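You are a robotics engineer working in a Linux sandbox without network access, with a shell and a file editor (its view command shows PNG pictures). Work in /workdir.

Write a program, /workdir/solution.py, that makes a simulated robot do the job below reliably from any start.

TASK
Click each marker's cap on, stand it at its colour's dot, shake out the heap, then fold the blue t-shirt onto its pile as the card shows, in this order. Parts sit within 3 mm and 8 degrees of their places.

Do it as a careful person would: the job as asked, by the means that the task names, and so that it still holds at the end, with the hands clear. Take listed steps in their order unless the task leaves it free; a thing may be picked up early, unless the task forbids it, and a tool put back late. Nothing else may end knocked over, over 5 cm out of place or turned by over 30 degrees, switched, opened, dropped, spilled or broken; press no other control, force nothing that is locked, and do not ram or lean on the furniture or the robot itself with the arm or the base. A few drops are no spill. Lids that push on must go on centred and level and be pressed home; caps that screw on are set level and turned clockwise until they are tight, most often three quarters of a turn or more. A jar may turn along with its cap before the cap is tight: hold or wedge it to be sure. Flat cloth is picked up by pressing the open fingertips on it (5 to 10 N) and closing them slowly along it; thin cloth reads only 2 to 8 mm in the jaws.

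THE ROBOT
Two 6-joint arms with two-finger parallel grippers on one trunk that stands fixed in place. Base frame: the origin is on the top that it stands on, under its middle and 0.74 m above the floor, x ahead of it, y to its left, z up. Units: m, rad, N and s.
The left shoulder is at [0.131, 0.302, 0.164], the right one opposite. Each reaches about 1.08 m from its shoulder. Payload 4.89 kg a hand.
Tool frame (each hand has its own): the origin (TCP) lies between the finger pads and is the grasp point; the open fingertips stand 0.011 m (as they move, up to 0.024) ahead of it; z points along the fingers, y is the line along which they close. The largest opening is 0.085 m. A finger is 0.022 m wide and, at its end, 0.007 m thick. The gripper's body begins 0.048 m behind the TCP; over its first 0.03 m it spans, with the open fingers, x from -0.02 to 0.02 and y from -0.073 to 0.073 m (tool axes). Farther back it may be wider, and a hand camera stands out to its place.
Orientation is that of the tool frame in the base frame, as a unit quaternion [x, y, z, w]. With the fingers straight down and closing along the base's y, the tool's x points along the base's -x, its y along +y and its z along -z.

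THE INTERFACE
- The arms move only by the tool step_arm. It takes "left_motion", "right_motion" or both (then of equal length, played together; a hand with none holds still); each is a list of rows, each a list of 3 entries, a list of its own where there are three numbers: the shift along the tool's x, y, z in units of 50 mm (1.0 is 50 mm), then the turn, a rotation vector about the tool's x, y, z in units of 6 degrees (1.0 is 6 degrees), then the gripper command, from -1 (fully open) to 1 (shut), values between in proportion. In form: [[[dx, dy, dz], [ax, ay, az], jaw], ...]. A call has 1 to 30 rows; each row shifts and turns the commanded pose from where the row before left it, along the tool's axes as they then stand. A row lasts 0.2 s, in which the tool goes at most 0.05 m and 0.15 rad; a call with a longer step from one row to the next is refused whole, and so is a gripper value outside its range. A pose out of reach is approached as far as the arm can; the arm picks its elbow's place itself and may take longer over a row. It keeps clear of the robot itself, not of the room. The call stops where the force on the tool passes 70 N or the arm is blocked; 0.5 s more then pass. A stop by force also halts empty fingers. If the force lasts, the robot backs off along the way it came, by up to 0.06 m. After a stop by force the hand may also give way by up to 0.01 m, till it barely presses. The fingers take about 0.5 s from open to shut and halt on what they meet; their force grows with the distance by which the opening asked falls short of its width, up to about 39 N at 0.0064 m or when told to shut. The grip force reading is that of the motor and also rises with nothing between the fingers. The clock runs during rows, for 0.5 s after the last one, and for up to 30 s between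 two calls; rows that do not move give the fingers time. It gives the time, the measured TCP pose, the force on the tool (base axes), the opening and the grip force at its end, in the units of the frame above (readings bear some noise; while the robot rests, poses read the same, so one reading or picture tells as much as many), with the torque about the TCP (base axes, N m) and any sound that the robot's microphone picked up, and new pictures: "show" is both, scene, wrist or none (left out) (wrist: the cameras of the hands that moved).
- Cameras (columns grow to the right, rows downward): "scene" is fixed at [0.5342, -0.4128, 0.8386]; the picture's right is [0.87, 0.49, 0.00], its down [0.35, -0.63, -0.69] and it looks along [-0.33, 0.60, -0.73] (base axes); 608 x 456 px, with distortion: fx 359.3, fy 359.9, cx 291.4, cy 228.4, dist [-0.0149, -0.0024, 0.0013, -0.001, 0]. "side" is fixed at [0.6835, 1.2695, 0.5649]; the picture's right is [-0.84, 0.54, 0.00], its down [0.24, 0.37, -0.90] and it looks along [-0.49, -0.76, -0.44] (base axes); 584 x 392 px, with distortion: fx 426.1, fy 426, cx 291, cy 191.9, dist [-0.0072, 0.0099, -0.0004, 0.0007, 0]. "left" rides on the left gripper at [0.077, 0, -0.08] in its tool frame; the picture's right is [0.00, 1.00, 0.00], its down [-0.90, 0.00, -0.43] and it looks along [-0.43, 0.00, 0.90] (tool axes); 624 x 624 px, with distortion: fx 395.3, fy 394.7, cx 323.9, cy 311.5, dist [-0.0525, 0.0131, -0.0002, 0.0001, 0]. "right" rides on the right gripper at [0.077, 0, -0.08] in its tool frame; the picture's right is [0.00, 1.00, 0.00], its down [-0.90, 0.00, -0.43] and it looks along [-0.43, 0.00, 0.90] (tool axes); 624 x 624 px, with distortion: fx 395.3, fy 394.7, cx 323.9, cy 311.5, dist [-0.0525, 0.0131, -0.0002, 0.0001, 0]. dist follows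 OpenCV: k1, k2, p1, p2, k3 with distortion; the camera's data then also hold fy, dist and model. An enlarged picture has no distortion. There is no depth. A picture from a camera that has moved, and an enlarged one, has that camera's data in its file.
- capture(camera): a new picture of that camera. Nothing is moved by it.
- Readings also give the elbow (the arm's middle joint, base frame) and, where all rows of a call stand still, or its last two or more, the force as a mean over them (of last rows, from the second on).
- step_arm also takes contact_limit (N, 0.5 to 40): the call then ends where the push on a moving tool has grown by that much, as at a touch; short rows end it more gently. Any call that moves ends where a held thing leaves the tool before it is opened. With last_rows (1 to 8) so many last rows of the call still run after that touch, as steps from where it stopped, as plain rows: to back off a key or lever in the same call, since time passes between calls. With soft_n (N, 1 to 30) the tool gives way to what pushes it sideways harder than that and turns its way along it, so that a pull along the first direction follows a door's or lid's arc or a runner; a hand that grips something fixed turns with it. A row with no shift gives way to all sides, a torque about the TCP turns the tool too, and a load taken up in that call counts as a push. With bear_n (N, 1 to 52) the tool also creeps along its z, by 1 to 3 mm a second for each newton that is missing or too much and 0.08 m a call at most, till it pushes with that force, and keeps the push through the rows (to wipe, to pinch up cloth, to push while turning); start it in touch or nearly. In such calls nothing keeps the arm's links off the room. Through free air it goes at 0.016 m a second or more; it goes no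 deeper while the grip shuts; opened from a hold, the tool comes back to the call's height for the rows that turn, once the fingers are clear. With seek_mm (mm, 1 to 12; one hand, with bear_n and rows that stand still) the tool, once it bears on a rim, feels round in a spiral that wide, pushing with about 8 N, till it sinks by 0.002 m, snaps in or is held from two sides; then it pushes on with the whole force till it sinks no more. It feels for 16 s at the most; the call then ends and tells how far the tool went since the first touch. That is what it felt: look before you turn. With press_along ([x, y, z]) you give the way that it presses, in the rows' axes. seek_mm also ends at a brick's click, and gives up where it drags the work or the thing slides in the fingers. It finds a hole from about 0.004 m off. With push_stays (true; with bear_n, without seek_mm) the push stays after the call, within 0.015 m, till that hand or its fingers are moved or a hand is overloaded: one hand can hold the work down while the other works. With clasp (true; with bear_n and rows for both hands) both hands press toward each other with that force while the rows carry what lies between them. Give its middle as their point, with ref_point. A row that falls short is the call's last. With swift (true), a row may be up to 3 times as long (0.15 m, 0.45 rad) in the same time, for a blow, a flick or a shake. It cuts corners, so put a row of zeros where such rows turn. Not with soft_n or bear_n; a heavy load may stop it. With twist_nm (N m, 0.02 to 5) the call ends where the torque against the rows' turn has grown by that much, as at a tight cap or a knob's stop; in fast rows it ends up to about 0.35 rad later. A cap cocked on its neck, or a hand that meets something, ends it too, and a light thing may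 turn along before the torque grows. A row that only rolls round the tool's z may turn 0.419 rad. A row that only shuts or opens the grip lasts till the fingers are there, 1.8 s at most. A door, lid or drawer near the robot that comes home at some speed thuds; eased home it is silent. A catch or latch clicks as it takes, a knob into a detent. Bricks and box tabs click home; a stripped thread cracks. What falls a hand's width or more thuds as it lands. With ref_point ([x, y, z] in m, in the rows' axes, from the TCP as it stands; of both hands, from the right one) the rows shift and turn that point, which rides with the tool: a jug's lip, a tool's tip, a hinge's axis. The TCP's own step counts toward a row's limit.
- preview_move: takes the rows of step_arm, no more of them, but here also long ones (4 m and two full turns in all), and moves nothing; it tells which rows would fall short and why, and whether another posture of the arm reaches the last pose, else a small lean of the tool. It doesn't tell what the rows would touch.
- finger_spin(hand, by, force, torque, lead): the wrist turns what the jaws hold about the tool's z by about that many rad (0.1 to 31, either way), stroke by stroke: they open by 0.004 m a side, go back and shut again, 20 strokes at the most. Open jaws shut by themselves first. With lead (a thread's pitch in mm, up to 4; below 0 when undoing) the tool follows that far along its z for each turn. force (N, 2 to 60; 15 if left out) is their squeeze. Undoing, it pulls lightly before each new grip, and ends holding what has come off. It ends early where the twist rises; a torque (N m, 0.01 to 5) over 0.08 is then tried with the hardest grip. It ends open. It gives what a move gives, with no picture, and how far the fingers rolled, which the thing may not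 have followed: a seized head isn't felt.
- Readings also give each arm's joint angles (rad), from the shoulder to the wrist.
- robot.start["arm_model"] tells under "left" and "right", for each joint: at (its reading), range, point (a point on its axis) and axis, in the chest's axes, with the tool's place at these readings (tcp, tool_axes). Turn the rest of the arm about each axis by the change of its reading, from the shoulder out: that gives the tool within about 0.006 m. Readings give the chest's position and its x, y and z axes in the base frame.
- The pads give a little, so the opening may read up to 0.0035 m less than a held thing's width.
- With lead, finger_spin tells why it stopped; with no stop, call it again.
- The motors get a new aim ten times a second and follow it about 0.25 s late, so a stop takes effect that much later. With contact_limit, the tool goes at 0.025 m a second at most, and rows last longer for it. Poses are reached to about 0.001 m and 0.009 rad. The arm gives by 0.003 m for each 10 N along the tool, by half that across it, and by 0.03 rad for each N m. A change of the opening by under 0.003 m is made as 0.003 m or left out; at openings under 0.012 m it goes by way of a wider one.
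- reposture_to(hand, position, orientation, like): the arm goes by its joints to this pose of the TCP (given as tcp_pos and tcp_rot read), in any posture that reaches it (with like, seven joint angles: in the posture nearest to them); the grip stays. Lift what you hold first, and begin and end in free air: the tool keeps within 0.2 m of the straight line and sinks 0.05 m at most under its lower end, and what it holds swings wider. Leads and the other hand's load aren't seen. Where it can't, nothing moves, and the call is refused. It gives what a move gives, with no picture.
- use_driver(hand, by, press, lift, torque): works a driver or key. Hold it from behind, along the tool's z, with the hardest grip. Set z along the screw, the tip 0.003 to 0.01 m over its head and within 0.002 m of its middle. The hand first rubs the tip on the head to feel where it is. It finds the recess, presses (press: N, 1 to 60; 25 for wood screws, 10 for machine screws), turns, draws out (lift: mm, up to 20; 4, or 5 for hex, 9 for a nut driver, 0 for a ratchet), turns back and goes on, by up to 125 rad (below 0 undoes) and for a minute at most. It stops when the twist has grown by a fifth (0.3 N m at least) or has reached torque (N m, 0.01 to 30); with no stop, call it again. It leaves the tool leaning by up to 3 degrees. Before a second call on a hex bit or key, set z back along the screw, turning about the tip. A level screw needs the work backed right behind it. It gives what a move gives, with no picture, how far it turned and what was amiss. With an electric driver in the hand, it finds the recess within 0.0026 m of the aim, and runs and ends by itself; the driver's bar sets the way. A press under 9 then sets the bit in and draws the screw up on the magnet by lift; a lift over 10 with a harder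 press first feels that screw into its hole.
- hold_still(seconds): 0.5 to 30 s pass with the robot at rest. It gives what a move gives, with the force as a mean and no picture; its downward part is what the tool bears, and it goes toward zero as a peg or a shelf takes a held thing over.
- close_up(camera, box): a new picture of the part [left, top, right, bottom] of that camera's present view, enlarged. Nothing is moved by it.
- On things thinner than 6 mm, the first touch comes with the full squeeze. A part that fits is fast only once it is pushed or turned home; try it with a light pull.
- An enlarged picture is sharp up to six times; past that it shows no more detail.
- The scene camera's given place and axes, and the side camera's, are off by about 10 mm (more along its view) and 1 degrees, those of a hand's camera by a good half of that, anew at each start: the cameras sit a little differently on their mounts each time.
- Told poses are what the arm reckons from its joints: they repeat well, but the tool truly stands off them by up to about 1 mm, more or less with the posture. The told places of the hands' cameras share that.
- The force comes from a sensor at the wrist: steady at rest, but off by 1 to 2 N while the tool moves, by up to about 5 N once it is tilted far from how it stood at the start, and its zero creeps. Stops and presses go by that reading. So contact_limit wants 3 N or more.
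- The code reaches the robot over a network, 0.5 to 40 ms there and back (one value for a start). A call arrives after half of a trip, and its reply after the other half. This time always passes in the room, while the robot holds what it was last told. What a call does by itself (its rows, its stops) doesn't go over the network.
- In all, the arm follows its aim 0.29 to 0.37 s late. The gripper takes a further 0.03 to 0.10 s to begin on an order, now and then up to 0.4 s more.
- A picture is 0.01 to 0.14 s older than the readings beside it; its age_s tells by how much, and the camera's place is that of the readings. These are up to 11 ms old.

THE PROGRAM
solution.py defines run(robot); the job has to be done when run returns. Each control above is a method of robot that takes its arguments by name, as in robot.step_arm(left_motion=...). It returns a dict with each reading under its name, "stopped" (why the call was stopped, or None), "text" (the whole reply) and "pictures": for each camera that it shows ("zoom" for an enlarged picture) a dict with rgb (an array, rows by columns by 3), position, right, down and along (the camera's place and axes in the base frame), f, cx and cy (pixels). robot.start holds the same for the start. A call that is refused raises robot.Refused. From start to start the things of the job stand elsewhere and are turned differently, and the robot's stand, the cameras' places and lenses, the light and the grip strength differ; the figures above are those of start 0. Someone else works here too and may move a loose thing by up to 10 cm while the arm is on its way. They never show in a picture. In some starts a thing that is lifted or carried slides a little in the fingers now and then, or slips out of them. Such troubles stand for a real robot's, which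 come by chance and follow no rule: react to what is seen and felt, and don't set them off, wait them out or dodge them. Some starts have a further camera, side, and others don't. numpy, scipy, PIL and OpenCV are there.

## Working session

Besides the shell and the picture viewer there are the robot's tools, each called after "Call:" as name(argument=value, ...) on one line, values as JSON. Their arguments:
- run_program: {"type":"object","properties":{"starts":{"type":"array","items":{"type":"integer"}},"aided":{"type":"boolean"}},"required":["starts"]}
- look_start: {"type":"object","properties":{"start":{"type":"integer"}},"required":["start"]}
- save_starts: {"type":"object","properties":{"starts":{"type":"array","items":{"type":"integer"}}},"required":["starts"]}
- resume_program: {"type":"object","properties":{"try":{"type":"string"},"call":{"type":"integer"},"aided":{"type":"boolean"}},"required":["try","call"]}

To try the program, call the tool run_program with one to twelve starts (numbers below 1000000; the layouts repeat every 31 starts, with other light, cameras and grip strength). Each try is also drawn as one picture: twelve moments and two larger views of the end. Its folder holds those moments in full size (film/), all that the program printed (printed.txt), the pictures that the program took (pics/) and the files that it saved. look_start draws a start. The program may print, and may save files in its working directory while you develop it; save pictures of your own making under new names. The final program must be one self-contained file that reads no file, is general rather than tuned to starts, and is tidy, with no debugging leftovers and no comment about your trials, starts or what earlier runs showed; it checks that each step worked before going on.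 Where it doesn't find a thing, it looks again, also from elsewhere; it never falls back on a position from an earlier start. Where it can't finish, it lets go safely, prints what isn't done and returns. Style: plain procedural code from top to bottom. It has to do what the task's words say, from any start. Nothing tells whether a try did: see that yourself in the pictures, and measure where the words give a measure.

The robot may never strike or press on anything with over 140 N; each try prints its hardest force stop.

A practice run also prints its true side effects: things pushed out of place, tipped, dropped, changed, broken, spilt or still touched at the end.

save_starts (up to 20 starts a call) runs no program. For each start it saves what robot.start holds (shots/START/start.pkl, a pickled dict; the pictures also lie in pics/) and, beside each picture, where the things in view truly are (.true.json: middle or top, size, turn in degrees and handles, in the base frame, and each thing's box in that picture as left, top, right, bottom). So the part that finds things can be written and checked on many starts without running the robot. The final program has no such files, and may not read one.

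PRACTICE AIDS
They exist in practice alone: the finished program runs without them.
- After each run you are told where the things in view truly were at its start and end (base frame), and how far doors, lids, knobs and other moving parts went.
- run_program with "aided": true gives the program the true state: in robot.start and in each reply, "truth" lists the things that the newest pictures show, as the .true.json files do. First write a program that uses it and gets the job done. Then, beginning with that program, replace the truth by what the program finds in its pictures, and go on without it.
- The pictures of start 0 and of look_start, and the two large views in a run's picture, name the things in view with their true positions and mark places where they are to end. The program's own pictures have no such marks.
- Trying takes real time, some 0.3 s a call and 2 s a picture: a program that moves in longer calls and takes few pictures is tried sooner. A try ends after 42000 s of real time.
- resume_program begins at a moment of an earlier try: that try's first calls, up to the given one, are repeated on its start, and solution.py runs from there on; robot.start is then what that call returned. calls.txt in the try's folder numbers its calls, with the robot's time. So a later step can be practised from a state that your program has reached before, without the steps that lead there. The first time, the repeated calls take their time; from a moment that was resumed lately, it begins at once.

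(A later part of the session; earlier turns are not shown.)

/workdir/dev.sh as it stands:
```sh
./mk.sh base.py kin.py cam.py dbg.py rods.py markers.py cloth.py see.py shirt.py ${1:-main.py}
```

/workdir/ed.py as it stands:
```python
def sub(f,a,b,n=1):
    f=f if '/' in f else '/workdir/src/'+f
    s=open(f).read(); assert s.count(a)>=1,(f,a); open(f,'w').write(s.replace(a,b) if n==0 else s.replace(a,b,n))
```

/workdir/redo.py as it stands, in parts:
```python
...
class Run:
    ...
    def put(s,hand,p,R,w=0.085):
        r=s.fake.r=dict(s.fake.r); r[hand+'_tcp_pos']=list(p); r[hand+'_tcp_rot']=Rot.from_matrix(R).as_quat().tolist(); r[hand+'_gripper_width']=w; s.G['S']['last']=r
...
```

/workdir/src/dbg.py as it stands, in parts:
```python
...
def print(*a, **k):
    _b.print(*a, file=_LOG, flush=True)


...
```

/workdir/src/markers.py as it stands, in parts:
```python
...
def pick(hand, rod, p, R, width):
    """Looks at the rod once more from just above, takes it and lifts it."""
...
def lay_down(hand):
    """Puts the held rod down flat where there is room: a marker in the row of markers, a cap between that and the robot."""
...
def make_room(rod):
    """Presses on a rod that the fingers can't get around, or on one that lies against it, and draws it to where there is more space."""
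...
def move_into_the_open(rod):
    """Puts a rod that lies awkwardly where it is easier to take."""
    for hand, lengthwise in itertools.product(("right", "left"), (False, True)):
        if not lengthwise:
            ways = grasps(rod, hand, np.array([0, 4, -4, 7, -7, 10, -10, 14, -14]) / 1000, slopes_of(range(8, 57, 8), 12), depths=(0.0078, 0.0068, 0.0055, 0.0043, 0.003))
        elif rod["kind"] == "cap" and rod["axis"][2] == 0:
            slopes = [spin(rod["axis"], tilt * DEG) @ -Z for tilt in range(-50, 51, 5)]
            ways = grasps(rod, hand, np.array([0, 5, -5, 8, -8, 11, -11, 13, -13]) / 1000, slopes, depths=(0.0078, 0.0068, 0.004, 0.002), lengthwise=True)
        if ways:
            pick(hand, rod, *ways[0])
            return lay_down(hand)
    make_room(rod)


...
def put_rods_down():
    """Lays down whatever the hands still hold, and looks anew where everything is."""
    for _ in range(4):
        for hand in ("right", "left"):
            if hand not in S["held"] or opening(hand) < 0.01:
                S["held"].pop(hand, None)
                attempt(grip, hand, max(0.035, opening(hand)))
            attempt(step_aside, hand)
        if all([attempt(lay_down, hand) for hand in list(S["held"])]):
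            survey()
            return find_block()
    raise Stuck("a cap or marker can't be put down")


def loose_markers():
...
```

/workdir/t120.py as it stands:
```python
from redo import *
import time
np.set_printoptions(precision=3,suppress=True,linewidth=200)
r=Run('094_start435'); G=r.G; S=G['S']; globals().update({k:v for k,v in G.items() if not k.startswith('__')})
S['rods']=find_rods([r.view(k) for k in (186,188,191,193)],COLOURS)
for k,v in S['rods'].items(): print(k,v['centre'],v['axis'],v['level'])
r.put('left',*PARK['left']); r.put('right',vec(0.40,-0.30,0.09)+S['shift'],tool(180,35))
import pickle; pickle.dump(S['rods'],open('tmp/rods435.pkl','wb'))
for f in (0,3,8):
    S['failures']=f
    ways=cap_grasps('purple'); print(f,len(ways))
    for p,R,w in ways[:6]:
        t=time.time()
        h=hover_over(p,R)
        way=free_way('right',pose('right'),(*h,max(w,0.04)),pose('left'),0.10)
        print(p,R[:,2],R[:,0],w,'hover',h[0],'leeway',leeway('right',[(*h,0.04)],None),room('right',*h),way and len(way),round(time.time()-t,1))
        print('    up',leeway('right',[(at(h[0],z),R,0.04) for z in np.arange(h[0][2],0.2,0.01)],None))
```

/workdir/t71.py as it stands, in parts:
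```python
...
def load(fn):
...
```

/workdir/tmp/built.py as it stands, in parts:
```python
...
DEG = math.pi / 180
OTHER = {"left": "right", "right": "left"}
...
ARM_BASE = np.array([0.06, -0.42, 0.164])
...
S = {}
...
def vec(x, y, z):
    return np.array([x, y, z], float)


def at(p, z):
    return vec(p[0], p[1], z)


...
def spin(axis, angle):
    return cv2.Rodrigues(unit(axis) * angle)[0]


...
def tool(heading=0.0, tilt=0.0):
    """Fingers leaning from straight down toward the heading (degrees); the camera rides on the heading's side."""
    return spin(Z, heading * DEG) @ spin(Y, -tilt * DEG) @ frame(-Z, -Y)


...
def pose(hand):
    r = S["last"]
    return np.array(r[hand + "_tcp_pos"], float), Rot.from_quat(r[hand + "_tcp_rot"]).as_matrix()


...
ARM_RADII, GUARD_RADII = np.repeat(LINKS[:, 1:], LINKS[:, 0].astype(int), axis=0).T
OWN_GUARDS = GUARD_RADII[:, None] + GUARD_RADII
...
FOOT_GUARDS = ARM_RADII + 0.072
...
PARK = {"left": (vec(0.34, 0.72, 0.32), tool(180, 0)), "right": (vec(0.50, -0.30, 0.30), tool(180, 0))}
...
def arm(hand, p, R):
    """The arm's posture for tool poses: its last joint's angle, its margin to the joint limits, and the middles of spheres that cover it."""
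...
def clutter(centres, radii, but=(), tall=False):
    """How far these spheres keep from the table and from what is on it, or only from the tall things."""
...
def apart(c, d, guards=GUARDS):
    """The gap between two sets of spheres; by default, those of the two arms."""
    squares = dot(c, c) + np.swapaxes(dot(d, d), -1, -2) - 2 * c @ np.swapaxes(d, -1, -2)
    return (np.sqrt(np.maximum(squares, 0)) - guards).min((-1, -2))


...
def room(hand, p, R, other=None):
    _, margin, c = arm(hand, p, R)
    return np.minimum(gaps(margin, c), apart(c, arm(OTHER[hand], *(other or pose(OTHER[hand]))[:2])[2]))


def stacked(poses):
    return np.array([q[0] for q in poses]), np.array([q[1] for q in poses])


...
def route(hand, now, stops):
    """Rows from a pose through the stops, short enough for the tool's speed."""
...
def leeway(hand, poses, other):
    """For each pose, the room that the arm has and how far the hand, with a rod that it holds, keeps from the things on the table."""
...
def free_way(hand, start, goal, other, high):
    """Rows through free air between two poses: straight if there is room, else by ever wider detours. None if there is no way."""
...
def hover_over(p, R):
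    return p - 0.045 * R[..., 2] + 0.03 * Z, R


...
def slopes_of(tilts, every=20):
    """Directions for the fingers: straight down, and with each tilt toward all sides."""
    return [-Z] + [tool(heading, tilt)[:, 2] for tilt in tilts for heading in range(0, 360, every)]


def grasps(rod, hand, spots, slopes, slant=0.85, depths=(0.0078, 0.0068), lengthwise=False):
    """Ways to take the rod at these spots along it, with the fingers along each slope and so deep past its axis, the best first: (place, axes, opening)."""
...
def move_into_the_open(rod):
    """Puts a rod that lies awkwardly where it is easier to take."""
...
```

```bash
cd /workdir; cat >> t120.py <<'E'
def pk(hand,rod,p,R,w):
        t=time.time()
        h=hover_over(p,R)
        way=free_way(hand,pose(hand),(*h,max(w,0.04)),pose(OTHER[hand]),0.10)
        print(hand,p,R[:,2],R[:,0],w,'hover',h[0],'leeway',leeway(hand,[(*h,0.04)],None),room(hand,*h),way and len(way),round(time.time()-t,1))
        print('    up',leeway(hand,[(at(h[0],z),R,0.04) for z in np.arange(h[0][2],0.2,0.01)],None))
G['pick']=pk; G['lay_down']=lambda h:None
for w in (0.085,0.035):
  r.put('right',vec(0.40,-0.30,0.09)+S['shift'],tool(180,35),w)
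  for f in (0,3,8):
    S['failures']=f
    move_into_the_open(S['rods']['purple','cap'])
E
python t120.py
```

```text
('red', 'capped') [ 0.34  -0.119  0.018] [0.016 1.    0.   ] True
('yellow', 'capped') [ 0.45  -0.119  0.018] [0.009 1.    0.   ] True
('green', 'capped') [ 0.286 -0.119  0.018] [0.001 1.    0.   ] True
('purple', 'marker') [ 0.395 -0.137  0.017] [0.001 1.    0.   ] True
('purple', 'cap') [ 0.029 -0.104  0.009] [0.868 0.497 0.   ] True
0 0
3 0
8 0
right [ 0.015 -0.11   0.027] [ 0.484  0.216 -0.848] [0.721 0.451 0.526] 0.0345 hover [-0.007 -0.12   0.095] leeway [0.019] 0.03234907537180168 None 1.9
    up [ 0.019  0.019  0.019  0.008 -0.002 -0.011 -0.02  -0.027 -0.034 -0.04  -0.046]
right [ 0.019 -0.11   0.027] [ 0.329  0.239 -0.914] [0.803 0.438 0.404] 0.0345 hover [ 0.004 -0.121  0.099] leeway [0.009] 0.008853620778054905 None 2.3
    up [ 0.009 -0.005 -0.018 -0.029 -0.039 -0.048 -0.056 -0.063 -0.07  -0.075 -0.08 ]
right [ 0.016 -0.112  0.027] [ 0.329  0.239 -0.914] [0.803 0.438 0.404] 0.0345 hover [ 0.001 -0.123  0.099] leeway [0.007] 0.007119154347109136 None 2.7
    up [ 0.007 -0.007 -0.019 -0.031 -0.041 -0.05  -0.058 -0.065 -0.071 -0.077 -0.082]
right [ 0.015 -0.11   0.027] [ 0.484  0.216 -0.848] [0.721 0.451 0.526] 0.0345 hover [-0.007 -0.12   0.095] leeway [0.032] 0.03234907537180168 38 1.9
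    up [ 0.032  0.031  0.019  0.008 -0.002 -0.011 -0.02  -0.027 -0.034 -0.04  -0.046]
right [ 0.016 -0.112  0.027] [ 0.329  0.239 -0.914] [-0.803 -0.438 -0.404] 0.0345 hover [ 0.001 -0.123  0.099] leeway [0.007] 0.007119154347109136 None 2.3
    up [ 0.007 -0.007 -0.019 -0.031 -0.041 -0.05  -0.058 -0.065 -0.071 -0.077 -0.082]
right [ 0.016 -0.112  0.027] [ 0.329  0.239 -0.914] [-0.803 -0.438 -0.404] 0.0345 hover [ 0.001 -0.123  0.099] leeway [0.007] 0.007119154347109136 None 2.3
    up [ 0.007 -0.007 -0.019 -0.031 -0.041 -0.05  -0.058 -0.065 -0.071 -0.077 -0.082]
```

```bash
cd /workdir; cat > t121.py <<'E'
from redo import *
import time,pickle
np.set_printoptions(precision=3,suppress=True,linewidth=200)
r=Run('094_start435'); G=r.G; S=G['S']; globals().update({k:v for k,v in G.items() if not k.startswith('__')})
S['rods']=pickle.load(open('tmp/rods435.pkl','rb'))
r.put('left',*PARK['left'])
def terms(margin,c):
    (x, y, z), r, (low, high) = np.moveaxis(c[..., :-1, :], -1, 0), ARM_RADII[:-1], S["table"]
    bases = np.hypot(np.hypot(c[..., 0] - ARM_BASE[0], np.abs(c[..., 1]) + ARM_BASE[1]), np.maximum(c[..., 2] - 0.18, 0)) - FOOT_GUARDS
    around = np.min([x - low[0], y - low[1], z + 0.04 * (y > high[1] + r), np.hypot(x, y) - np.where(z - r / 2 < 0.12, 0.055, 0.028)], axis=0) - r
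    card = np.hypot(np.maximum(0.89 * x + 0.45 * z + 0.027, z - 0.285).clip(0), (np.abs(y - S["shift"][1] - 0.18) - 0.275).clip(0)) - r + 0.015
    itself = apart(c[..., 26:, :], c[..., :11, :], OWN_GUARDS[26:, :11])
    return np.array([margin / 2, around.min(-1), bases[..., 20:].min(-1), clutter(c[..., :-1, :], r, tall=True), card[..., 13:].min(-1), itself])
def pk(hand,rod,p,R,w):
    h=hover_over(p,R); goal=(*h,max(w,0.04))
    path=route(hand,pose(hand),[goal]); P,Q=stacked(path)
    print(R[:,2],R[:,0]); print(terms(*arm(hand,P,Q)[1:])); print(leeway(hand,path,None))
G['pick']=pk; G['lay_down']=lambda h:None
r.put('right',vec(0.40,-0.30,0.09)+S['shift'],tool(180,35),0.085)
for f in (0,3):
    S['failures']=f
    move_into_the_open(S['rods']['purple','cap'])
E
python t121.py
```

```text
[ 0.484  0.216 -0.848] [0.721 0.451 0.526]
[[ 0.165  0.158  0.151  0.145  0.138  0.131  0.125  0.118  0.111  0.105  0.098  0.092  0.086  0.08   0.074  0.068  0.063  0.058  0.053  0.048  0.044  0.04   0.036  0.033  0.031  0.029  0.024  0.019
   0.015  0.013  0.011  0.01   0.012  0.014  0.018  0.024  0.031  0.039  0.048  0.059  0.068  0.074  0.079]
 [ 0.069  0.069  0.069  0.069  0.069  0.069  0.069  0.069  0.069  0.07   0.07   0.07   0.071  0.071  0.072  0.072  0.073  0.074  0.075  0.063  0.048  0.034  0.022  0.012  0.004 -0.002 -0.004 -0.014
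  -0.031 -0.045 -0.056 -0.061 -0.062 -0.057 -0.049 -0.036 -0.021 -0.009  0.002  0.015  0.027  0.036  0.044]
 [ 0.23   0.222  0.215  0.205  0.194  0.183  0.172  0.162  0.152  0.143  0.133  0.125  0.116  0.108  0.101  0.094  0.088  0.083  0.077  0.07   0.063  0.055  0.048  0.042  0.036  0.031  0.027  0.023
   0.02   0.018  0.017  0.017  0.018  0.02   0.024  0.029  0.035  0.042  0.05   0.058  0.067  0.076  0.085]
 [ 0.063  0.063  0.063  0.063  0.063  0.063  0.063  0.063  0.063  0.063  0.063  0.064  0.064  0.065  0.065  0.066  0.067  0.068  0.069  0.071  0.073  0.075  0.077  0.081  0.085  0.09   0.096  0.096
   0.095  0.094  0.094  0.094  0.095  0.096  0.098  0.1    0.103  0.107  0.111  0.115  0.121  0.127  0.134]
 [ 0.479  0.468  0.457  0.446  0.435  0.423  0.412  0.4    0.389  0.377  0.366  0.354  0.342  0.33   0.319  0.307  0.295  0.284  0.272  0.261  0.25   0.24   0.23   0.22   0.212  0.204  0.197  0.191
   0.186  0.181  0.177  0.166  0.155  0.144  0.133  0.121  0.11   0.099  0.088  0.077  0.062  0.047  0.032]
 [ 0.202  0.191  0.179  0.168  0.156  0.145  0.135  0.124  0.114  0.104  0.095  0.086  0.077  0.069  0.061  0.055  0.048  0.043  0.038  0.034  0.032  0.03   0.028  0.023  0.017  0.012  0.008  0.004
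   0.001 -0.001 -0.003 -0.003 -0.002 -0.     0.003  0.007  0.013  0.019  0.026  0.035  0.043  0.053  0.063]]
[ 0.063  0.063  0.063  0.063  0.063  0.063  0.063  0.063  0.063  0.063  0.063  0.064  0.064  0.065  0.061  0.055  0.048  0.043  0.038  0.034  0.032  0.03   0.022  0.012  0.004 -0.002 -0.004 -0.014
 -0.031 -0.045 -0.056 -0.061 -0.062 -0.057 -0.049 -0.036 -0.021 -0.009  0.002  0.015  0.015  0.019  0.019]
[ 0.329  0.239 -0.914] [0.803 0.438 0.404]
[[ 0.165  0.159  0.153  0.147  0.14   0.134  0.128  0.122  0.116  0.11   0.104  0.098  0.092  0.087  0.081  0.076  0.071  0.065  0.061  0.056  0.051  0.047  0.044  0.04   0.037  0.034  0.032  0.031
   0.029  0.029  0.026  0.023  0.021  0.02   0.021  0.022  0.025  0.029  0.035  0.041  0.049  0.058  0.063]
 [ 0.069  0.069  0.069  0.069  0.069  0.069  0.069  0.069  0.069  0.069  0.07   0.07   0.07   0.071  0.071  0.072  0.072  0.073  0.073  0.074  0.074  0.059  0.045  0.033  0.023  0.013  0.005  0.
  -0.002 -0.011 -0.028 -0.041 -0.053 -0.06  -0.063 -0.062 -0.057 -0.049 -0.037 -0.023 -0.013 -0.002  0.009]
 [ 0.23   0.223  0.216  0.207  0.197  0.187  0.177  0.167  0.158  0.148  0.14   0.132  0.124  0.116  0.109  0.103  0.097  0.092  0.087  0.083  0.078  0.072  0.066  0.059  0.054  0.048  0.043  0.039
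   0.035  0.031  0.028  0.026  0.025  0.024  0.025  0.027  0.029  0.033  0.038  0.043  0.05   0.057  0.064]
 [ 0.063  0.063  0.063  0.063  0.063  0.063  0.063  0.063  0.063  0.063  0.063  0.063  0.064  0.064  0.065  0.065  0.066  0.067  0.068  0.069  0.07   0.072  0.074  0.076  0.079  0.082  0.086  0.09
   0.096  0.101  0.1    0.099  0.099  0.099  0.099  0.1    0.102  0.104  0.107  0.11   0.114  0.119  0.124]
 [ 0.479  0.468  0.458  0.447  0.436  0.425  0.414  0.403  0.392  0.381  0.37   0.359  0.348  0.337  0.326  0.315  0.304  0.293  0.282  0.272  0.261  0.252  0.242  0.233  0.224  0.216  0.209  0.203
   0.197  0.192  0.187  0.183  0.173  0.162  0.151  0.141  0.13   0.12   0.109  0.099  0.085  0.069  0.055]
 [ 0.203  0.192  0.181  0.171  0.16   0.15   0.14   0.13   0.121  0.112  0.103  0.095  0.087  0.079  0.072  0.066  0.06   0.054  0.05   0.046  0.042  0.036  0.03   0.024  0.019  0.016  0.013  0.013
   0.014  0.012  0.009  0.007  0.005  0.005  0.005  0.006  0.009  0.012  0.016  0.021  0.027  0.034  0.041]]
[ 0.063  0.063  0.063  0.063  0.063  0.063  0.063  0.063  0.063  0.063  0.063  0.063  0.064  0.064  0.065  0.062  0.059  0.054  0.05   0.046  0.042  0.036  0.03   0.024  0.019  0.013  0.005  0.
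 -0.002 -0.011 -0.028 -0.041 -0.053 -0.06  -0.063 -0.062 -0.057 -0.049 -0.037 -0.023 -0.013 -0.002  0.009]
```

```bash
cd /workdir; cat > t122.py <<'E'
from redo import *
import time,pickle
np.set_printoptions(precision=3,suppress=True,linewidth=200)
r=Run('094_start435'); G=r.G; S=G['S']; globals().update({k:v for k,v in G.items() if not k.startswith('__')})
S['rods']=pickle.load(open('tmp/rods435.pkl','rb'))
r.put('left',*PARK['left'])
r.put('right',vec(0.40,-0.30,0.09)+S['shift'],tool(180,35),0.085)
rod=S['rods']['purple','cap']; hand='right'
a=grasps(rod, hand, np.array([0, 4, -4, 7, -7, 10, -10, 14, -14]) / 1000, slopes_of(range(8, 57, 8), 12), depths=(0.0078, 0.0068, 0.0055, 0.0043, 0.003))
slopes = [spin(rod["axis"], tilt * DEG) @ -Z for tilt in range(-50, 51, 5)]
b=grasps(rod, hand, np.array([0, 5, -5, 8, -8, 11, -11, 13, -13]) / 1000, slopes, depths=(0.0078, 0.0068, 0.004, 0.002), lengthwise=True)
for ways in (a,b):
  print(len(ways)); t=time.time()
  for k,(p,R,w) in enumerate(ways):
    l=leeway(hand, route(hand, pose(hand), [hover_over(p,R)]), None).min()
    if k<25 or l>0: print(k,p,R[:,2],R[:,0],w,room(hand,*hover_over(p,R)).round(3),l.round(3))
  print(time.time()-t)
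E
python t122.py | head -80; grep -l "start" runs/*start{1,32,63,94,125,156,187,218,249,280,311,342,373,404}/log.txt 2>/dev/null; grep "pick right purple cap" runs/*start{1,32,63,94,125,156,187,218,249,280,311,342,373,404}/log.txt 2>/dev/null
```

```text
23
0 [ 0.015 -0.11   0.027] [ 0.484  0.216 -0.848] [0.721 0.451 0.526] 0.0345 0.032 -0.062
1 [ 0.015 -0.11   0.027] [ 0.484  0.216 -0.848] [-0.721 -0.451 -0.526] 0.0345 0.032 -0.061
2 [ 0.012 -0.112  0.027] [ 0.484  0.216 -0.848] [0.721 0.451 0.526] 0.0345 0.03 -0.065
3 [ 0.012 -0.112  0.027] [ 0.484  0.216 -0.848] [-0.721 -0.451 -0.526] 0.0345 0.03 -0.064
4 [ 0.009 -0.114  0.027] [ 0.372  0.165 -0.914] [0.785 0.47  0.404] 0.0345 0.026 -0.055
5 [ 0.009 -0.114  0.027] [ 0.372  0.165 -0.914] [-0.785 -0.47  -0.404] 0.0345 0.026 -0.055
6 [ 0.01  -0.113  0.027] [ 0.484  0.216 -0.848] [0.721 0.451 0.526] 0.0345 0.028 -0.067
7 [ 0.01  -0.113  0.027] [ 0.484  0.216 -0.848] [-0.721 -0.451 -0.526] 0.0345 0.028 -0.067
8 [ 0.016 -0.109  0.026] [ 0.587  0.261 -0.766] [0.64  0.429 0.637] 0.0345 0.02 -0.071
9 [ 0.016 -0.109  0.026] [ 0.587  0.261 -0.766] [-0.64  -0.429 -0.637] 0.0345 0.02 -0.071
10 [ 0.006 -0.115  0.027] [ 0.484  0.216 -0.848] [0.721 0.451 0.526] 0.0345 0.025 -0.071
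11 [ 0.006 -0.115  0.027] [ 0.484  0.216 -0.848] [-0.721 -0.451 -0.526] 0.0345 0.025 -0.07
12 [ 0.012 -0.111  0.026] [ 0.587  0.261 -0.766] [0.64  0.429 0.637] 0.0345 0.016 -0.075
13 [ 0.012 -0.111  0.026] [ 0.587  0.261 -0.766] [-0.64  -0.429 -0.637] 0.0345 0.016 -0.075
14 [ 0.009 -0.113  0.026] [ 0.587  0.261 -0.766] [0.64  0.429 0.637] 0.0345 0.014 -0.078
15 [ 0.009 -0.113  0.026] [ 0.587  0.261 -0.766] [-0.64  -0.429 -0.637] 0.0345 0.014 -0.078
16 [ 0.019 -0.107  0.026] [ 0.587  0.261 -0.766] [0.64  0.429 0.637] 0.0345 0.023 -0.067
17 [ 0.019 -0.107  0.026] [ 0.587  0.261 -0.766] [-0.64  -0.429 -0.637] 0.0345 0.023 -0.067
18 [ 0.007 -0.114  0.026] [ 0.587  0.261 -0.766] [0.64  0.429 0.637] 0.0345 0.012 -0.081
19 [ 0.007 -0.114  0.026] [ 0.587  0.261 -0.766] [-0.64  -0.429 -0.637] 0.0345 0.012 -0.081
20 [ 0.015 -0.109  0.026] [ 0.679  0.302 -0.669] [0.543 0.406 0.735] 0.0345 0.006 -0.08
21 [ 0.017 -0.108  0.026] [ 0.679  0.302 -0.669] [0.543 0.406 0.735] 0.0345 0.008 -0.076
22 [ 0.02  -0.106  0.026] [ 0.679  0.302 -0.669] [0.543 0.406 0.735] 0.0345 0.011 -0.073
0.5082917213439941
14
0 [ 0.029 -0.105  0.024] [-0.043  0.076 -0.996] [ 0.495 -0.864 -0.087] 0.058 0.017 0.01
1 [ 0.029 -0.104  0.023] [ 0.  0. -1.] [ 0.497 -0.868  0.   ] 0.058 0.035 0.025
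2 [ 0.031 -0.108  0.023] [ 0.  0. -1.] [ 0.497 -0.868  0.   ] 0.058 0.036 0.022
3 [ 0.027 -0.1    0.023] [-0.043  0.076 -0.996] [ 0.495 -0.864 -0.087] 0.058 0.023 0.014
4 [ 0.033 -0.11   0.023] [ 0.  0. -1.] [ 0.497 -0.868  0.   ] 0.058 0.032 0.02
5 [ 0.032 -0.109  0.023] [-0.043  0.076 -0.996] [ 0.495 -0.864 -0.087] 0.058 0.012 0.007
6 [ 0.034 -0.113  0.023] [ 0.  0. -1.] [ 0.497 -0.868  0.   ] 0.058 0.029 0.018
7 [ 0.035 -0.115  0.023] [ 0.  0. -1.] [ 0.497 -0.868  0.   ] 0.058 0.027 0.017
8 [ 0.025 -0.098  0.023] [-0.043  0.076 -0.996] [ 0.495 -0.864 -0.087] 0.058 0.026 0.016
9 [ 0.034 -0.112  0.024] [ 0.043 -0.076 -0.996] [ 0.495 -0.864  0.087] 0.058 0.019 0.019
10 [ 0.024 -0.095  0.024] [-0.043  0.076 -0.996] [ 0.495 -0.864 -0.087] 0.058 0.03 0.018
11 [ 0.035 -0.114  0.024] [ 0.043 -0.076 -0.996] [ 0.495 -0.864  0.087] 0.058 0.021 0.021
12 [ 0.033 -0.112  0.026] [-0.043  0.076 -0.996] [ 0.495 -0.864 -0.087] 0.058 0.007 0.003
13 [ 0.024 -0.095  0.025] [-0.086  0.151 -0.985] [ 0.489 -0.855 -0.174] 0.058 0.01 0.005
0.17171764373779297
runs/014_start32/log.txt:pick right purple cap moved [0. 0. 0.] z [ 0.432  0.252 -0.866] x [0.751 0.432 0.5  ] 0.0345
runs/077_start63/log.txt:pick right purple cap moved [0. 0. 0.] z [-0.044  0.075 -0.996] x [ 0.499 -0.862 -0.087] 0.058 302.4
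runs/077_start63/log.txt:pick right purple cap moved [-0.    -0.003  0.   ] z [ 0.  0. -1.] x [1.    0.003 0.   ] 0.0345 327.4
runs/077_start63/log.txt:pick right purple capped moved [ 0.001 -0.003  0.   ] z [ 0.    -0.342 -0.94 ] x [-0.001  0.94  -0.342] 0.0345 392.0
runs/079_start125/log.txt:pick right purple cap moved [0. 0. 0.] z [-0.043  0.076 -0.996] x [ 0.492 -0.866 -0.087] 0.058 281.1
runs/079_start125/log.txt:pick right purple cap moved [-0.001  0.     0.   ] z [ 0.  0. -1.] x [-1.     0.001  0.   ] 0.0345 302.8
runs/079_start125/log.txt:pick right purple cap moved [0. 0. 0.] z [-0.129 -0.224 -0.966] x [ 0.324  0.911 -0.255] 0.0345 342.2
runs/079_start125/log.txt:pick right purple capped moved [ 0.001 -0.003  0.   ] z [-0.001 -0.342 -0.94 ] x [ 0.002  0.94  -0.342] 0.0345 402.9
runs/083_start218/log.txt:pick right purple cap moved [0. 0. 0.] z [-0.043  0.076 -0.996] x [ 0.492 -0.866 -0.087] 0.058 253.7
runs/083_start218/log.txt:pick right purple cap moved [-0.001 -0.     0.   ] z [-0.259  0.001 -0.966] x [ 0.966 -0.002 -0.259] 0.0345 279.9
runs/083_start218/log.txt:pick right purple capped moved [ 0.001 -0.004  0.   ] z [-0.002 -0.342 -0.94 ] x [ 0.004  0.94  -0.342] 0.0345 382.8
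```

```bash
cd /workdir; cp src/markers.py src/markers_v7.py; cp src/shirt.py src/shirt_v14.py; cp src/cloth.py src/cloth_v12.py; cat ed.py; cat dev.sh; cat t105.py t117.py t119.py; python - <<'E'
from ed import sub
sub('markers.py','''    for hand, lengthwise in itertools.product(("right", "left"), (False, True)):
        if not lengthwise:
            ways = grasps(rod, hand, np.array([0, 4, -4, 7, -7, 10, -10, 14, -14]) / 1000, slopes_of(range(8, 57, 8), 12), depths=(0.0078, 0.0068, 0.0055, 0.0043, 0.003))
        elif rod["kind"] == "cap" and rod["axis"][2] == 0:
            slopes = [spin(rod["axis"], tilt * DEG) @ -Z for tilt in range(-50, 51, 5)]
            ways = grasps(rod, hand, np.array([0, 5, -5, 8, -8, 11, -11, 13, -13]) / 1000, slopes, depths=(0.0078, 0.0068, 0.004, 0.002), lengthwise=True)
        if ways:
            pick(hand, rod, *ways[0])
            return lay_down(hand)
    make_room(rod)
''','''    for hand in ("right", "left"):
        ways = grasps(rod, hand, np.array([0, 4, -4, 7, -7, 10, -10, 14, -14]) / 1000, slopes_of(range(8, 57, 8), 12), depths=(0.0078, 0.0068, 0.0055, 0.0043, 0.003))[:1]
        if rod["kind"] == "cap" and rod["axis"][2] == 0:
            slopes = [spin(rod["axis"], tilt * DEG) @ -Z for tilt in range(-50, 51, 5)]
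            ways += grasps(rod, hand, np.array([0, 5, -5, 8, -8, 11, -11, 13, -13]) / 1000, slopes, depths=(0.0078, 0.0068, 0.004, 0.002), lengthwise=True)[:1]
        for p, R, width in sorted(ways, key=lambda way: leeway(hand, route(hand, pose(hand), [hover_over(*way[:2])]), None).min() < -0.04):
            if free_way(hand, pose(hand), (*hover_over(p, R), max(width, 0.04)), pose(OTHER[hand]), 0.10):
                pick(hand, rod, p, R, width)
                return lay_down(hand)
    make_room(rod)
''')
E
./dev.sh m1.py; (timeout 100 python drym.py 1 | grep -E "!!|Setback|Not done|pick .* cap " | cut -c1-200 &  timeout 100 python drym.py 15 | grep -E "!!|Setback|Not done|pick .* cap " | cut -c1-200; wait); python t120.py | tail -12
```

```text
def sub(f,a,b,n=1):
    f=f if '/' in f else '/workdir/src/'+f
    s=open(f).read(); assert s.count(a)>=1,(f,a); open(f,'w').write(s.replace(a,b) if n==0 else s.replace(a,b,n))
./mk.sh base.py kin.py cam.py dbg.py rods.py markers.py cloth.py see.py shirt.py ${1:-main.py}
"""every try at the pile: strip, collar view, result"""
import sys,os,cv2,numpy as np,pickle
from redo import *
np.set_printoptions(precision=3,suppress=True,linewidth=200)
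G=build(); ims=[]; W=int(os.environ.get('W',320))
for dr in sorted(sum([glob.glob('runs/'+a+'*') for a in sys.argv[1:]],[])):
    r=Run(dr[5:],G); S=G['S']; sh=S['shift']; L=pickle.load(open(f'tmp/maps_{dr[5:]}.pkl','rb'))[1]; ks=[x[0] for x in L]
    tops=[k for k in r.num if k and r.hand(k)=='right' and np.linalg.norm(np.array(r.info(k)['position'])-sh-[0.37,0.05,0.45])<0.11 and abs(r.info(k)['position'][2]-0.447)<0.01]
    for a,b in zip(tops,tops[1:]):
        if any(a<k<b for k in ks) or a<min(ks): continue
        m0=G['cloth_map']([r.glance(a,False)],0.047,(-np.inf,G['boxes']()[0,1,1]+0.03))
        (x,y),size,angle=cv2.minAreaRect((m0['points']*1000).astype(np.float32)); pile=np.array([x/1000,y/1000,(135+(angle+45)%90)*np.pi/180])
        v=r.glance(b,False); m=G['cloth_map']([v],0.062,(-np.inf,G['boxes']()[0,1,1]+0.03)); u,w=G['in_shirt'](pile,m['points'])
        grid=G['on_shirt'](pile,*np.mgrid[0.16:-0.16:-0.001,-0.16:0.16:0.001])
        im=cv2.resize(G['warp'](v,grid+[0,0,0.062])[:,:,::-1],(W,W)); im=cv2.convertScaleAbs(im,alpha=170/np.median(im[W//3:-W//3,W//3:-W//3,0]))
        k=W/320; cv2.rectangle(im,(int((160-107.5)*k),int((160-122)*k)),(int((160+107.5)*k),int((160+122)*k)),(0,255,255),1); cv2.line(im,(W//2,0),(W//2,40),(0,255,255),1)
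        ms=[x for x in L if x[0]<a][-1][1]; (x,y),size,angle=cv2.minAreaRect((ms['points']*1000).astype(np.float32)); lie=np.array([x/1000,y/1000,(45+(angle+45)%90)*np.pi/180])
        q=((G['on_shirt'](lie,*np.meshgrid(np.linspace(0.27,-0.27,W),np.linspace(-0.135,0.135,W//2),indexing='ij'))[...,:2]-G['CORNER'])/0.002).astype(np.float32)
        st=cv2.remap(ms['rgb'],q[...,1],q[...,0],cv2.INTER_CUBIC)[:,:,::-1].copy(); st=cv2.convertScaleAbs(st,alpha=190/np.median(st[60:-60,50:-50,0]))
        cv2.putText(im,dr[5:]+f' {b}',(3,14),0,0.5,(0,255,255),1); ims.append(np.hstack([st,im]))
        pr=G['find_print'](m)
        print(dr[5:],b,np.array([u.min(),u.max(),w.min(),w.max()]),pr is not None and np.subtract(G['in_shirt'](pile,pr),G['in_shirt'](pile,G['find_print'](m0))))
n=int(os.environ.get('N',4)); ims+=[np.zeros_like(ims[0])]*(-len(ims)%n)
cv2.imwrite('tmp/a.png',np.vstack([np.hstack(ims[i:i+n]) for i in range(0,len(ims),n)]))
"""relief of every pile check in final-build runs"""
from redo import *
import pickle
np.set_printoptions(precision=3,suppress=True,linewidth=200)
G=build(); globals().update({k:v for k,v in G.items() if k[0]!='_'}); ims=[]
for a in sys.argv[2:]:
    name,b=a.split(':'); r=Run(name,G); i=r.num.index(int(b))+1; pile=np.r_[(PILE+S['shift'])[:2],np.pi]
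    while i+2<len(r.num) and all(r.hand(k)=='right' and abs(np.linalg.norm(np.array(r.info(k)['position'])-at(pile,0.06))-0.33)<0.012 for k in r.num[i:i+3]):
        views=[r.glance(k,False) for k in r.num[i:i+3]]
        grid=on_shirt(pile,*np.mgrid[-0.10:0.10:0.001,-0.08:0.08:0.001]); h=relief(views,grid); level=np.median(h)
        print(name,r.num[i],f'level {level:.3f} max {h.max()-level:.3f} at',np.array(np.unravel_index(h.argmax(),h.shape)),f'low {np.percentile(h[:-25],3):.3f} collar {h[-20:,50:-50].mean()-level:.4f}',flush=True)
        pic=warp(views[1],grid+h[...,None]*Z)[::-1,:,::-1]; hm=cv2.applyColorMap(np.clip((h-0.05)/0.05*255,0,255).astype(np.uint8),cv2.COLORMAP_JET)[::-1]
        im=np.hstack([pic,hm]).copy(); cv2.putText(im,f'{name[9:]} {r.num[i]}',(3,190),0,0.5,(0,255,255),1); ims.append(im); i+=3
pickle.dump(ims,open(f'tmp/ims{sys.argv[1]}.pkl','wb'))
"""replay fold_hem and turn_onto_pile from pictures"""
from redo import *
import pickle
np.set_printoptions(precision=3,suppress=True,linewidth=250)
G=build(); globals().update({k:v for k,v in G.items() if k[0]!='_'})
def lean(R): return f"({(math.atan2(-R[0,1],R[1,1])*57.3+180)%360:.0f},{math.asin(R[2,0])*57.3:.0f})"
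plan0=G['plan']; out=[]
def plan(given,closing=None,slant=0,spacing=0.09):
    legs=plan0(given,closing,slant,spacing)
    if spacing==0.09: out.extend('    '+h[0]+''.join(lean(l[-1][h][1]) for l in legs[1:]) for h in HANDS)
    return legs
G['plan']=plan; look0=G['look_at_collar']; ims=[]
for a in sys.argv[2:]:
    name,b=a.split(':'); b=int(b); r=Run(name,G); sh=S['shift']
    L=[x for x in pickle.load(open(f'tmp/maps_{name}.pkl','rb'))[1] if x[0]<b]
    lie=L[-3][2]; u,w=outline([1,-1])[0].T
    l1,_=refine(L[-2][1],lie,np.c_[u,np.clip(w,0.002-crease(u),1)]); l2,_=refine(L[-1][1],l1,np.c_[u,np.clip(w,0.002-crease(u),crease(u)-0.002)])
    ks=[k for k in r.num if L[-1][0]<k<b][1:]
    m0=cloth_map([r.glance(ks[0],False)],0.047,(-np.inf,boxes()[0,1,1]+0.03))
    (x,y),size,angle=cv2.minAreaRect((m0['points']*1000).astype(np.float32)); S['pile']=np.array([x/1000,y/1000,(135+(angle+45)%90)*np.pi/180])
    vs={r.hand(k):r.view(k) for k in ks[1:3]}; r.fake.thick=0.007
    G['glance']=lambda h,pile=True: dict(vs[h],hidden=hidden_in(vs[h],pile))
    def look(l):
        n=look0(l); out.append(f'    neck {np.array(in_shirt(l,n))-[NECK,0]}')
        m=cloth_map(sorted((G['glance'](h,False) for h in HANDS),key=lambda v: abs(in_shirt(l, v["place"])[1])),0.005)
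        q=((on_shirt(l,*np.mgrid[0.53:0.33:-0.001,-0.15:0.15:0.001])[...,:2]-CORNER)/CELL).astype(np.float32)
        im=cv2.remap(m['rgb'],q[...,1],q[...,0],cv2.INTER_CUBIC)[:,:,::-1].copy(); uu,ww=in_shirt(l,n); cv2.circle(im,(int(ww*1000+150),int(530-uu*1000)),3,(0,0,255),-1)
        for s in (-1,1): cv2.line(im,(int(ww*1000+150+s*65),int(524-uu*1000)),(int(ww*1000+150+s*87),int(524-uu*1000)),(0,0,255),1)
        cv2.putText(im,a[9:],(3,14),0,0.5,(0,0,255),1); ims.append(im); return n
    G['look_at_collar']=look; out.clear()
    d=fold_hem(L[-1][1],l2); turn_onto_pile(d)
    print(a[9:],sh[1].round(2),'strip',l2*[1,1,57.3],'drawn',np.array(in_shirt(S['pile'],on_shirt(d,NECK,0))),round(d[2]*57.3),'pile',round(S['pile'][2]*57.3,1),*out,sep='\n' if 0 else ' ',flush=True)
pickle.dump(ims,open(f'tmp/ims{sys.argv[1]}.pkl','wb'))
!! start 1
pick right green cap moved [0. 0. 0.] z [ 0.  0. -1.] x [0.617 0.787 0.   ] 0.0345 19.5
pick right red cap moved [0. 0. 0.] z [ 0.  0. -1.] x [0.997 0.073 0.   ] 0.0345 67.0
pick right yellow cap moved [0. 0. 0.] z [ 0.  0. -1.] x [ 0.951 -0.309  0.   ] 0.0345 120.3
pick right purple cap moved [0. 0. 0.] z [-0.243  0.089 -0.966] x [ 0.916 -0.308 -0.259] 0.0345 173.4
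!! time 322.2 10
!! start 15
pick right red cap moved [0. 0. 0.] z [ 0.  0. -1.] x [-0.354 -0.935  0.   ] 0.0345 17.5
pick right yellow cap moved [0. 0. 0.] z [ 0.  0. -1.] x [ 0.399 -0.917  0.   ] 0.0345 62.2
pick right green cap moved [0. 0. 0.] z [ 0.  0. -1.] x [-0.558  0.83   0.   ] 0.0345 112.1
pick right green cap moved [0. 0. 0.] z [ 0.  0. -1.] x [0. 1. 0.] 0.0345 130.0
pick right purple cap moved [0. 0. 0.] z [-0.53   0.    -0.848] x [ 0.739  0.491 -0.462] 0.0245 177.1
pick right purple cap moved [0. 0. 0.] z [ 0.  0. -1.] x [-1.  0.  0.] 0.0345 202.7
!! time 336.5 23
right [ 0.029 -0.105  0.024] [-0.043  0.076 -0.996] [ 0.495 -0.864 -0.087] 0.058 hover [ 0.031 -0.108  0.099] leeway [0.017] 0.01728959646257948 21 1.8
    up [ 0.017  0.009  0.001 -0.006 -0.012 -0.017 -0.022 -0.026 -0.03  -0.033 -0.036]
right [ 0.029 -0.105  0.024] [-0.043  0.076 -0.996] [ 0.495 -0.864 -0.087] 0.058 hover [ 0.031 -0.108  0.099] leeway [0.017] 0.01728959646257948 21 1.8
    up [ 0.017  0.009  0.001 -0.006 -0.012 -0.017 -0.022 -0.026 -0.03  -0.033 -0.036]
right [ 0.033 -0.11   0.023] [ 0.  0. -1.] [ 0.497 -0.868  0.   ] 0.058 hover [ 0.033 -0.11   0.098] leeway [0.032] 0.032373317371924545 27 0.0
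    up [ 0.032  0.024  0.016  0.01   0.003 -0.002 -0.007 -0.012 -0.016 -0.019 -0.022]
right [ 0.029 -0.105  0.024] [-0.043  0.076 -0.996] [ 0.495 -0.864 -0.087] 0.058 hover [ 0.031 -0.108  0.099] leeway [0.017] 0.01728959646257948 21 1.8
    up [ 0.017  0.009  0.001 -0.006 -0.012 -0.017 -0.022 -0.026 -0.03  -0.033 -0.036]
right [ 0.029 -0.105  0.024] [-0.043  0.076 -0.996] [ 0.495 -0.864 -0.087] 0.058 hover [ 0.031 -0.108  0.099] leeway [0.017] 0.01728959646257948 21 1.7
    up [ 0.017  0.009  0.001 -0.006 -0.012 -0.017 -0.022 -0.026 -0.03  -0.033 -0.036]
right [ 0.029 -0.105  0.024] [-0.043  0.076 -0.996] [ 0.495 -0.864 -0.087] 0.058 hover [ 0.031 -0.108  0.099] leeway [0.017] 0.01728959646257948 21 1.9
    up [ 0.017  0.009  0.001 -0.006 -0.012 -0.017 -0.022 -0.026 -0.03  -0.033 -0.036]
```

```bash
cd /workdir; (for n in 8 25 21 9 5 16 23 26; do timeout 100 python drym.py $n | grep -E "!!|Setback|Not done|pick .* cap .* 0.0(58|48) |drag" | cut -c1-160; done > tmp/drym_new.txt 2>&1 &) ; W=320 N=4 python t105.py 094
```

```text
094_start434 416 [-0.117  0.129 -0.106  0.101] [ 0.009 -0.001]
094_start436 448 [-0.114  0.127 -0.106  0.099] [ 0.019 -0.002]
094_start437 461 [-0.118  0.123 -0.105  0.105] [0.014 0.001]
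094_start438 489 [-0.115  0.129 -0.113  0.095] [ 0.013 -0.015]
094_start438 735 [-0.121  0.113 -0.123  0.115] [ 0.003 -0.015]
094_start439 534 [-0.121  0.123 -0.105  0.099] [ 0.009 -0.   ]
094_start440 395 [-0.117  0.131 -0.115  0.096] [ 0.016 -0.006]
094_start441 390 [-0.114  0.134 -0.111  0.092] [ 0.021 -0.01 ]
094_start442 438 [-0.112  0.119 -0.104  0.105] [0.015 0.012]
094_start443 640 [-0.116  0.133 -0.11   0.099] [ 0.008 -0.004]
094_start444 472 [-0.116  0.122 -0.104  0.124] [0.008 0.001]
094_start444 748 [-0.11   0.122 -0.112  0.102] [0.023 0.003]
094_start445 406 [-0.111  0.134 -0.098  0.097] [0.024 0.006]
```

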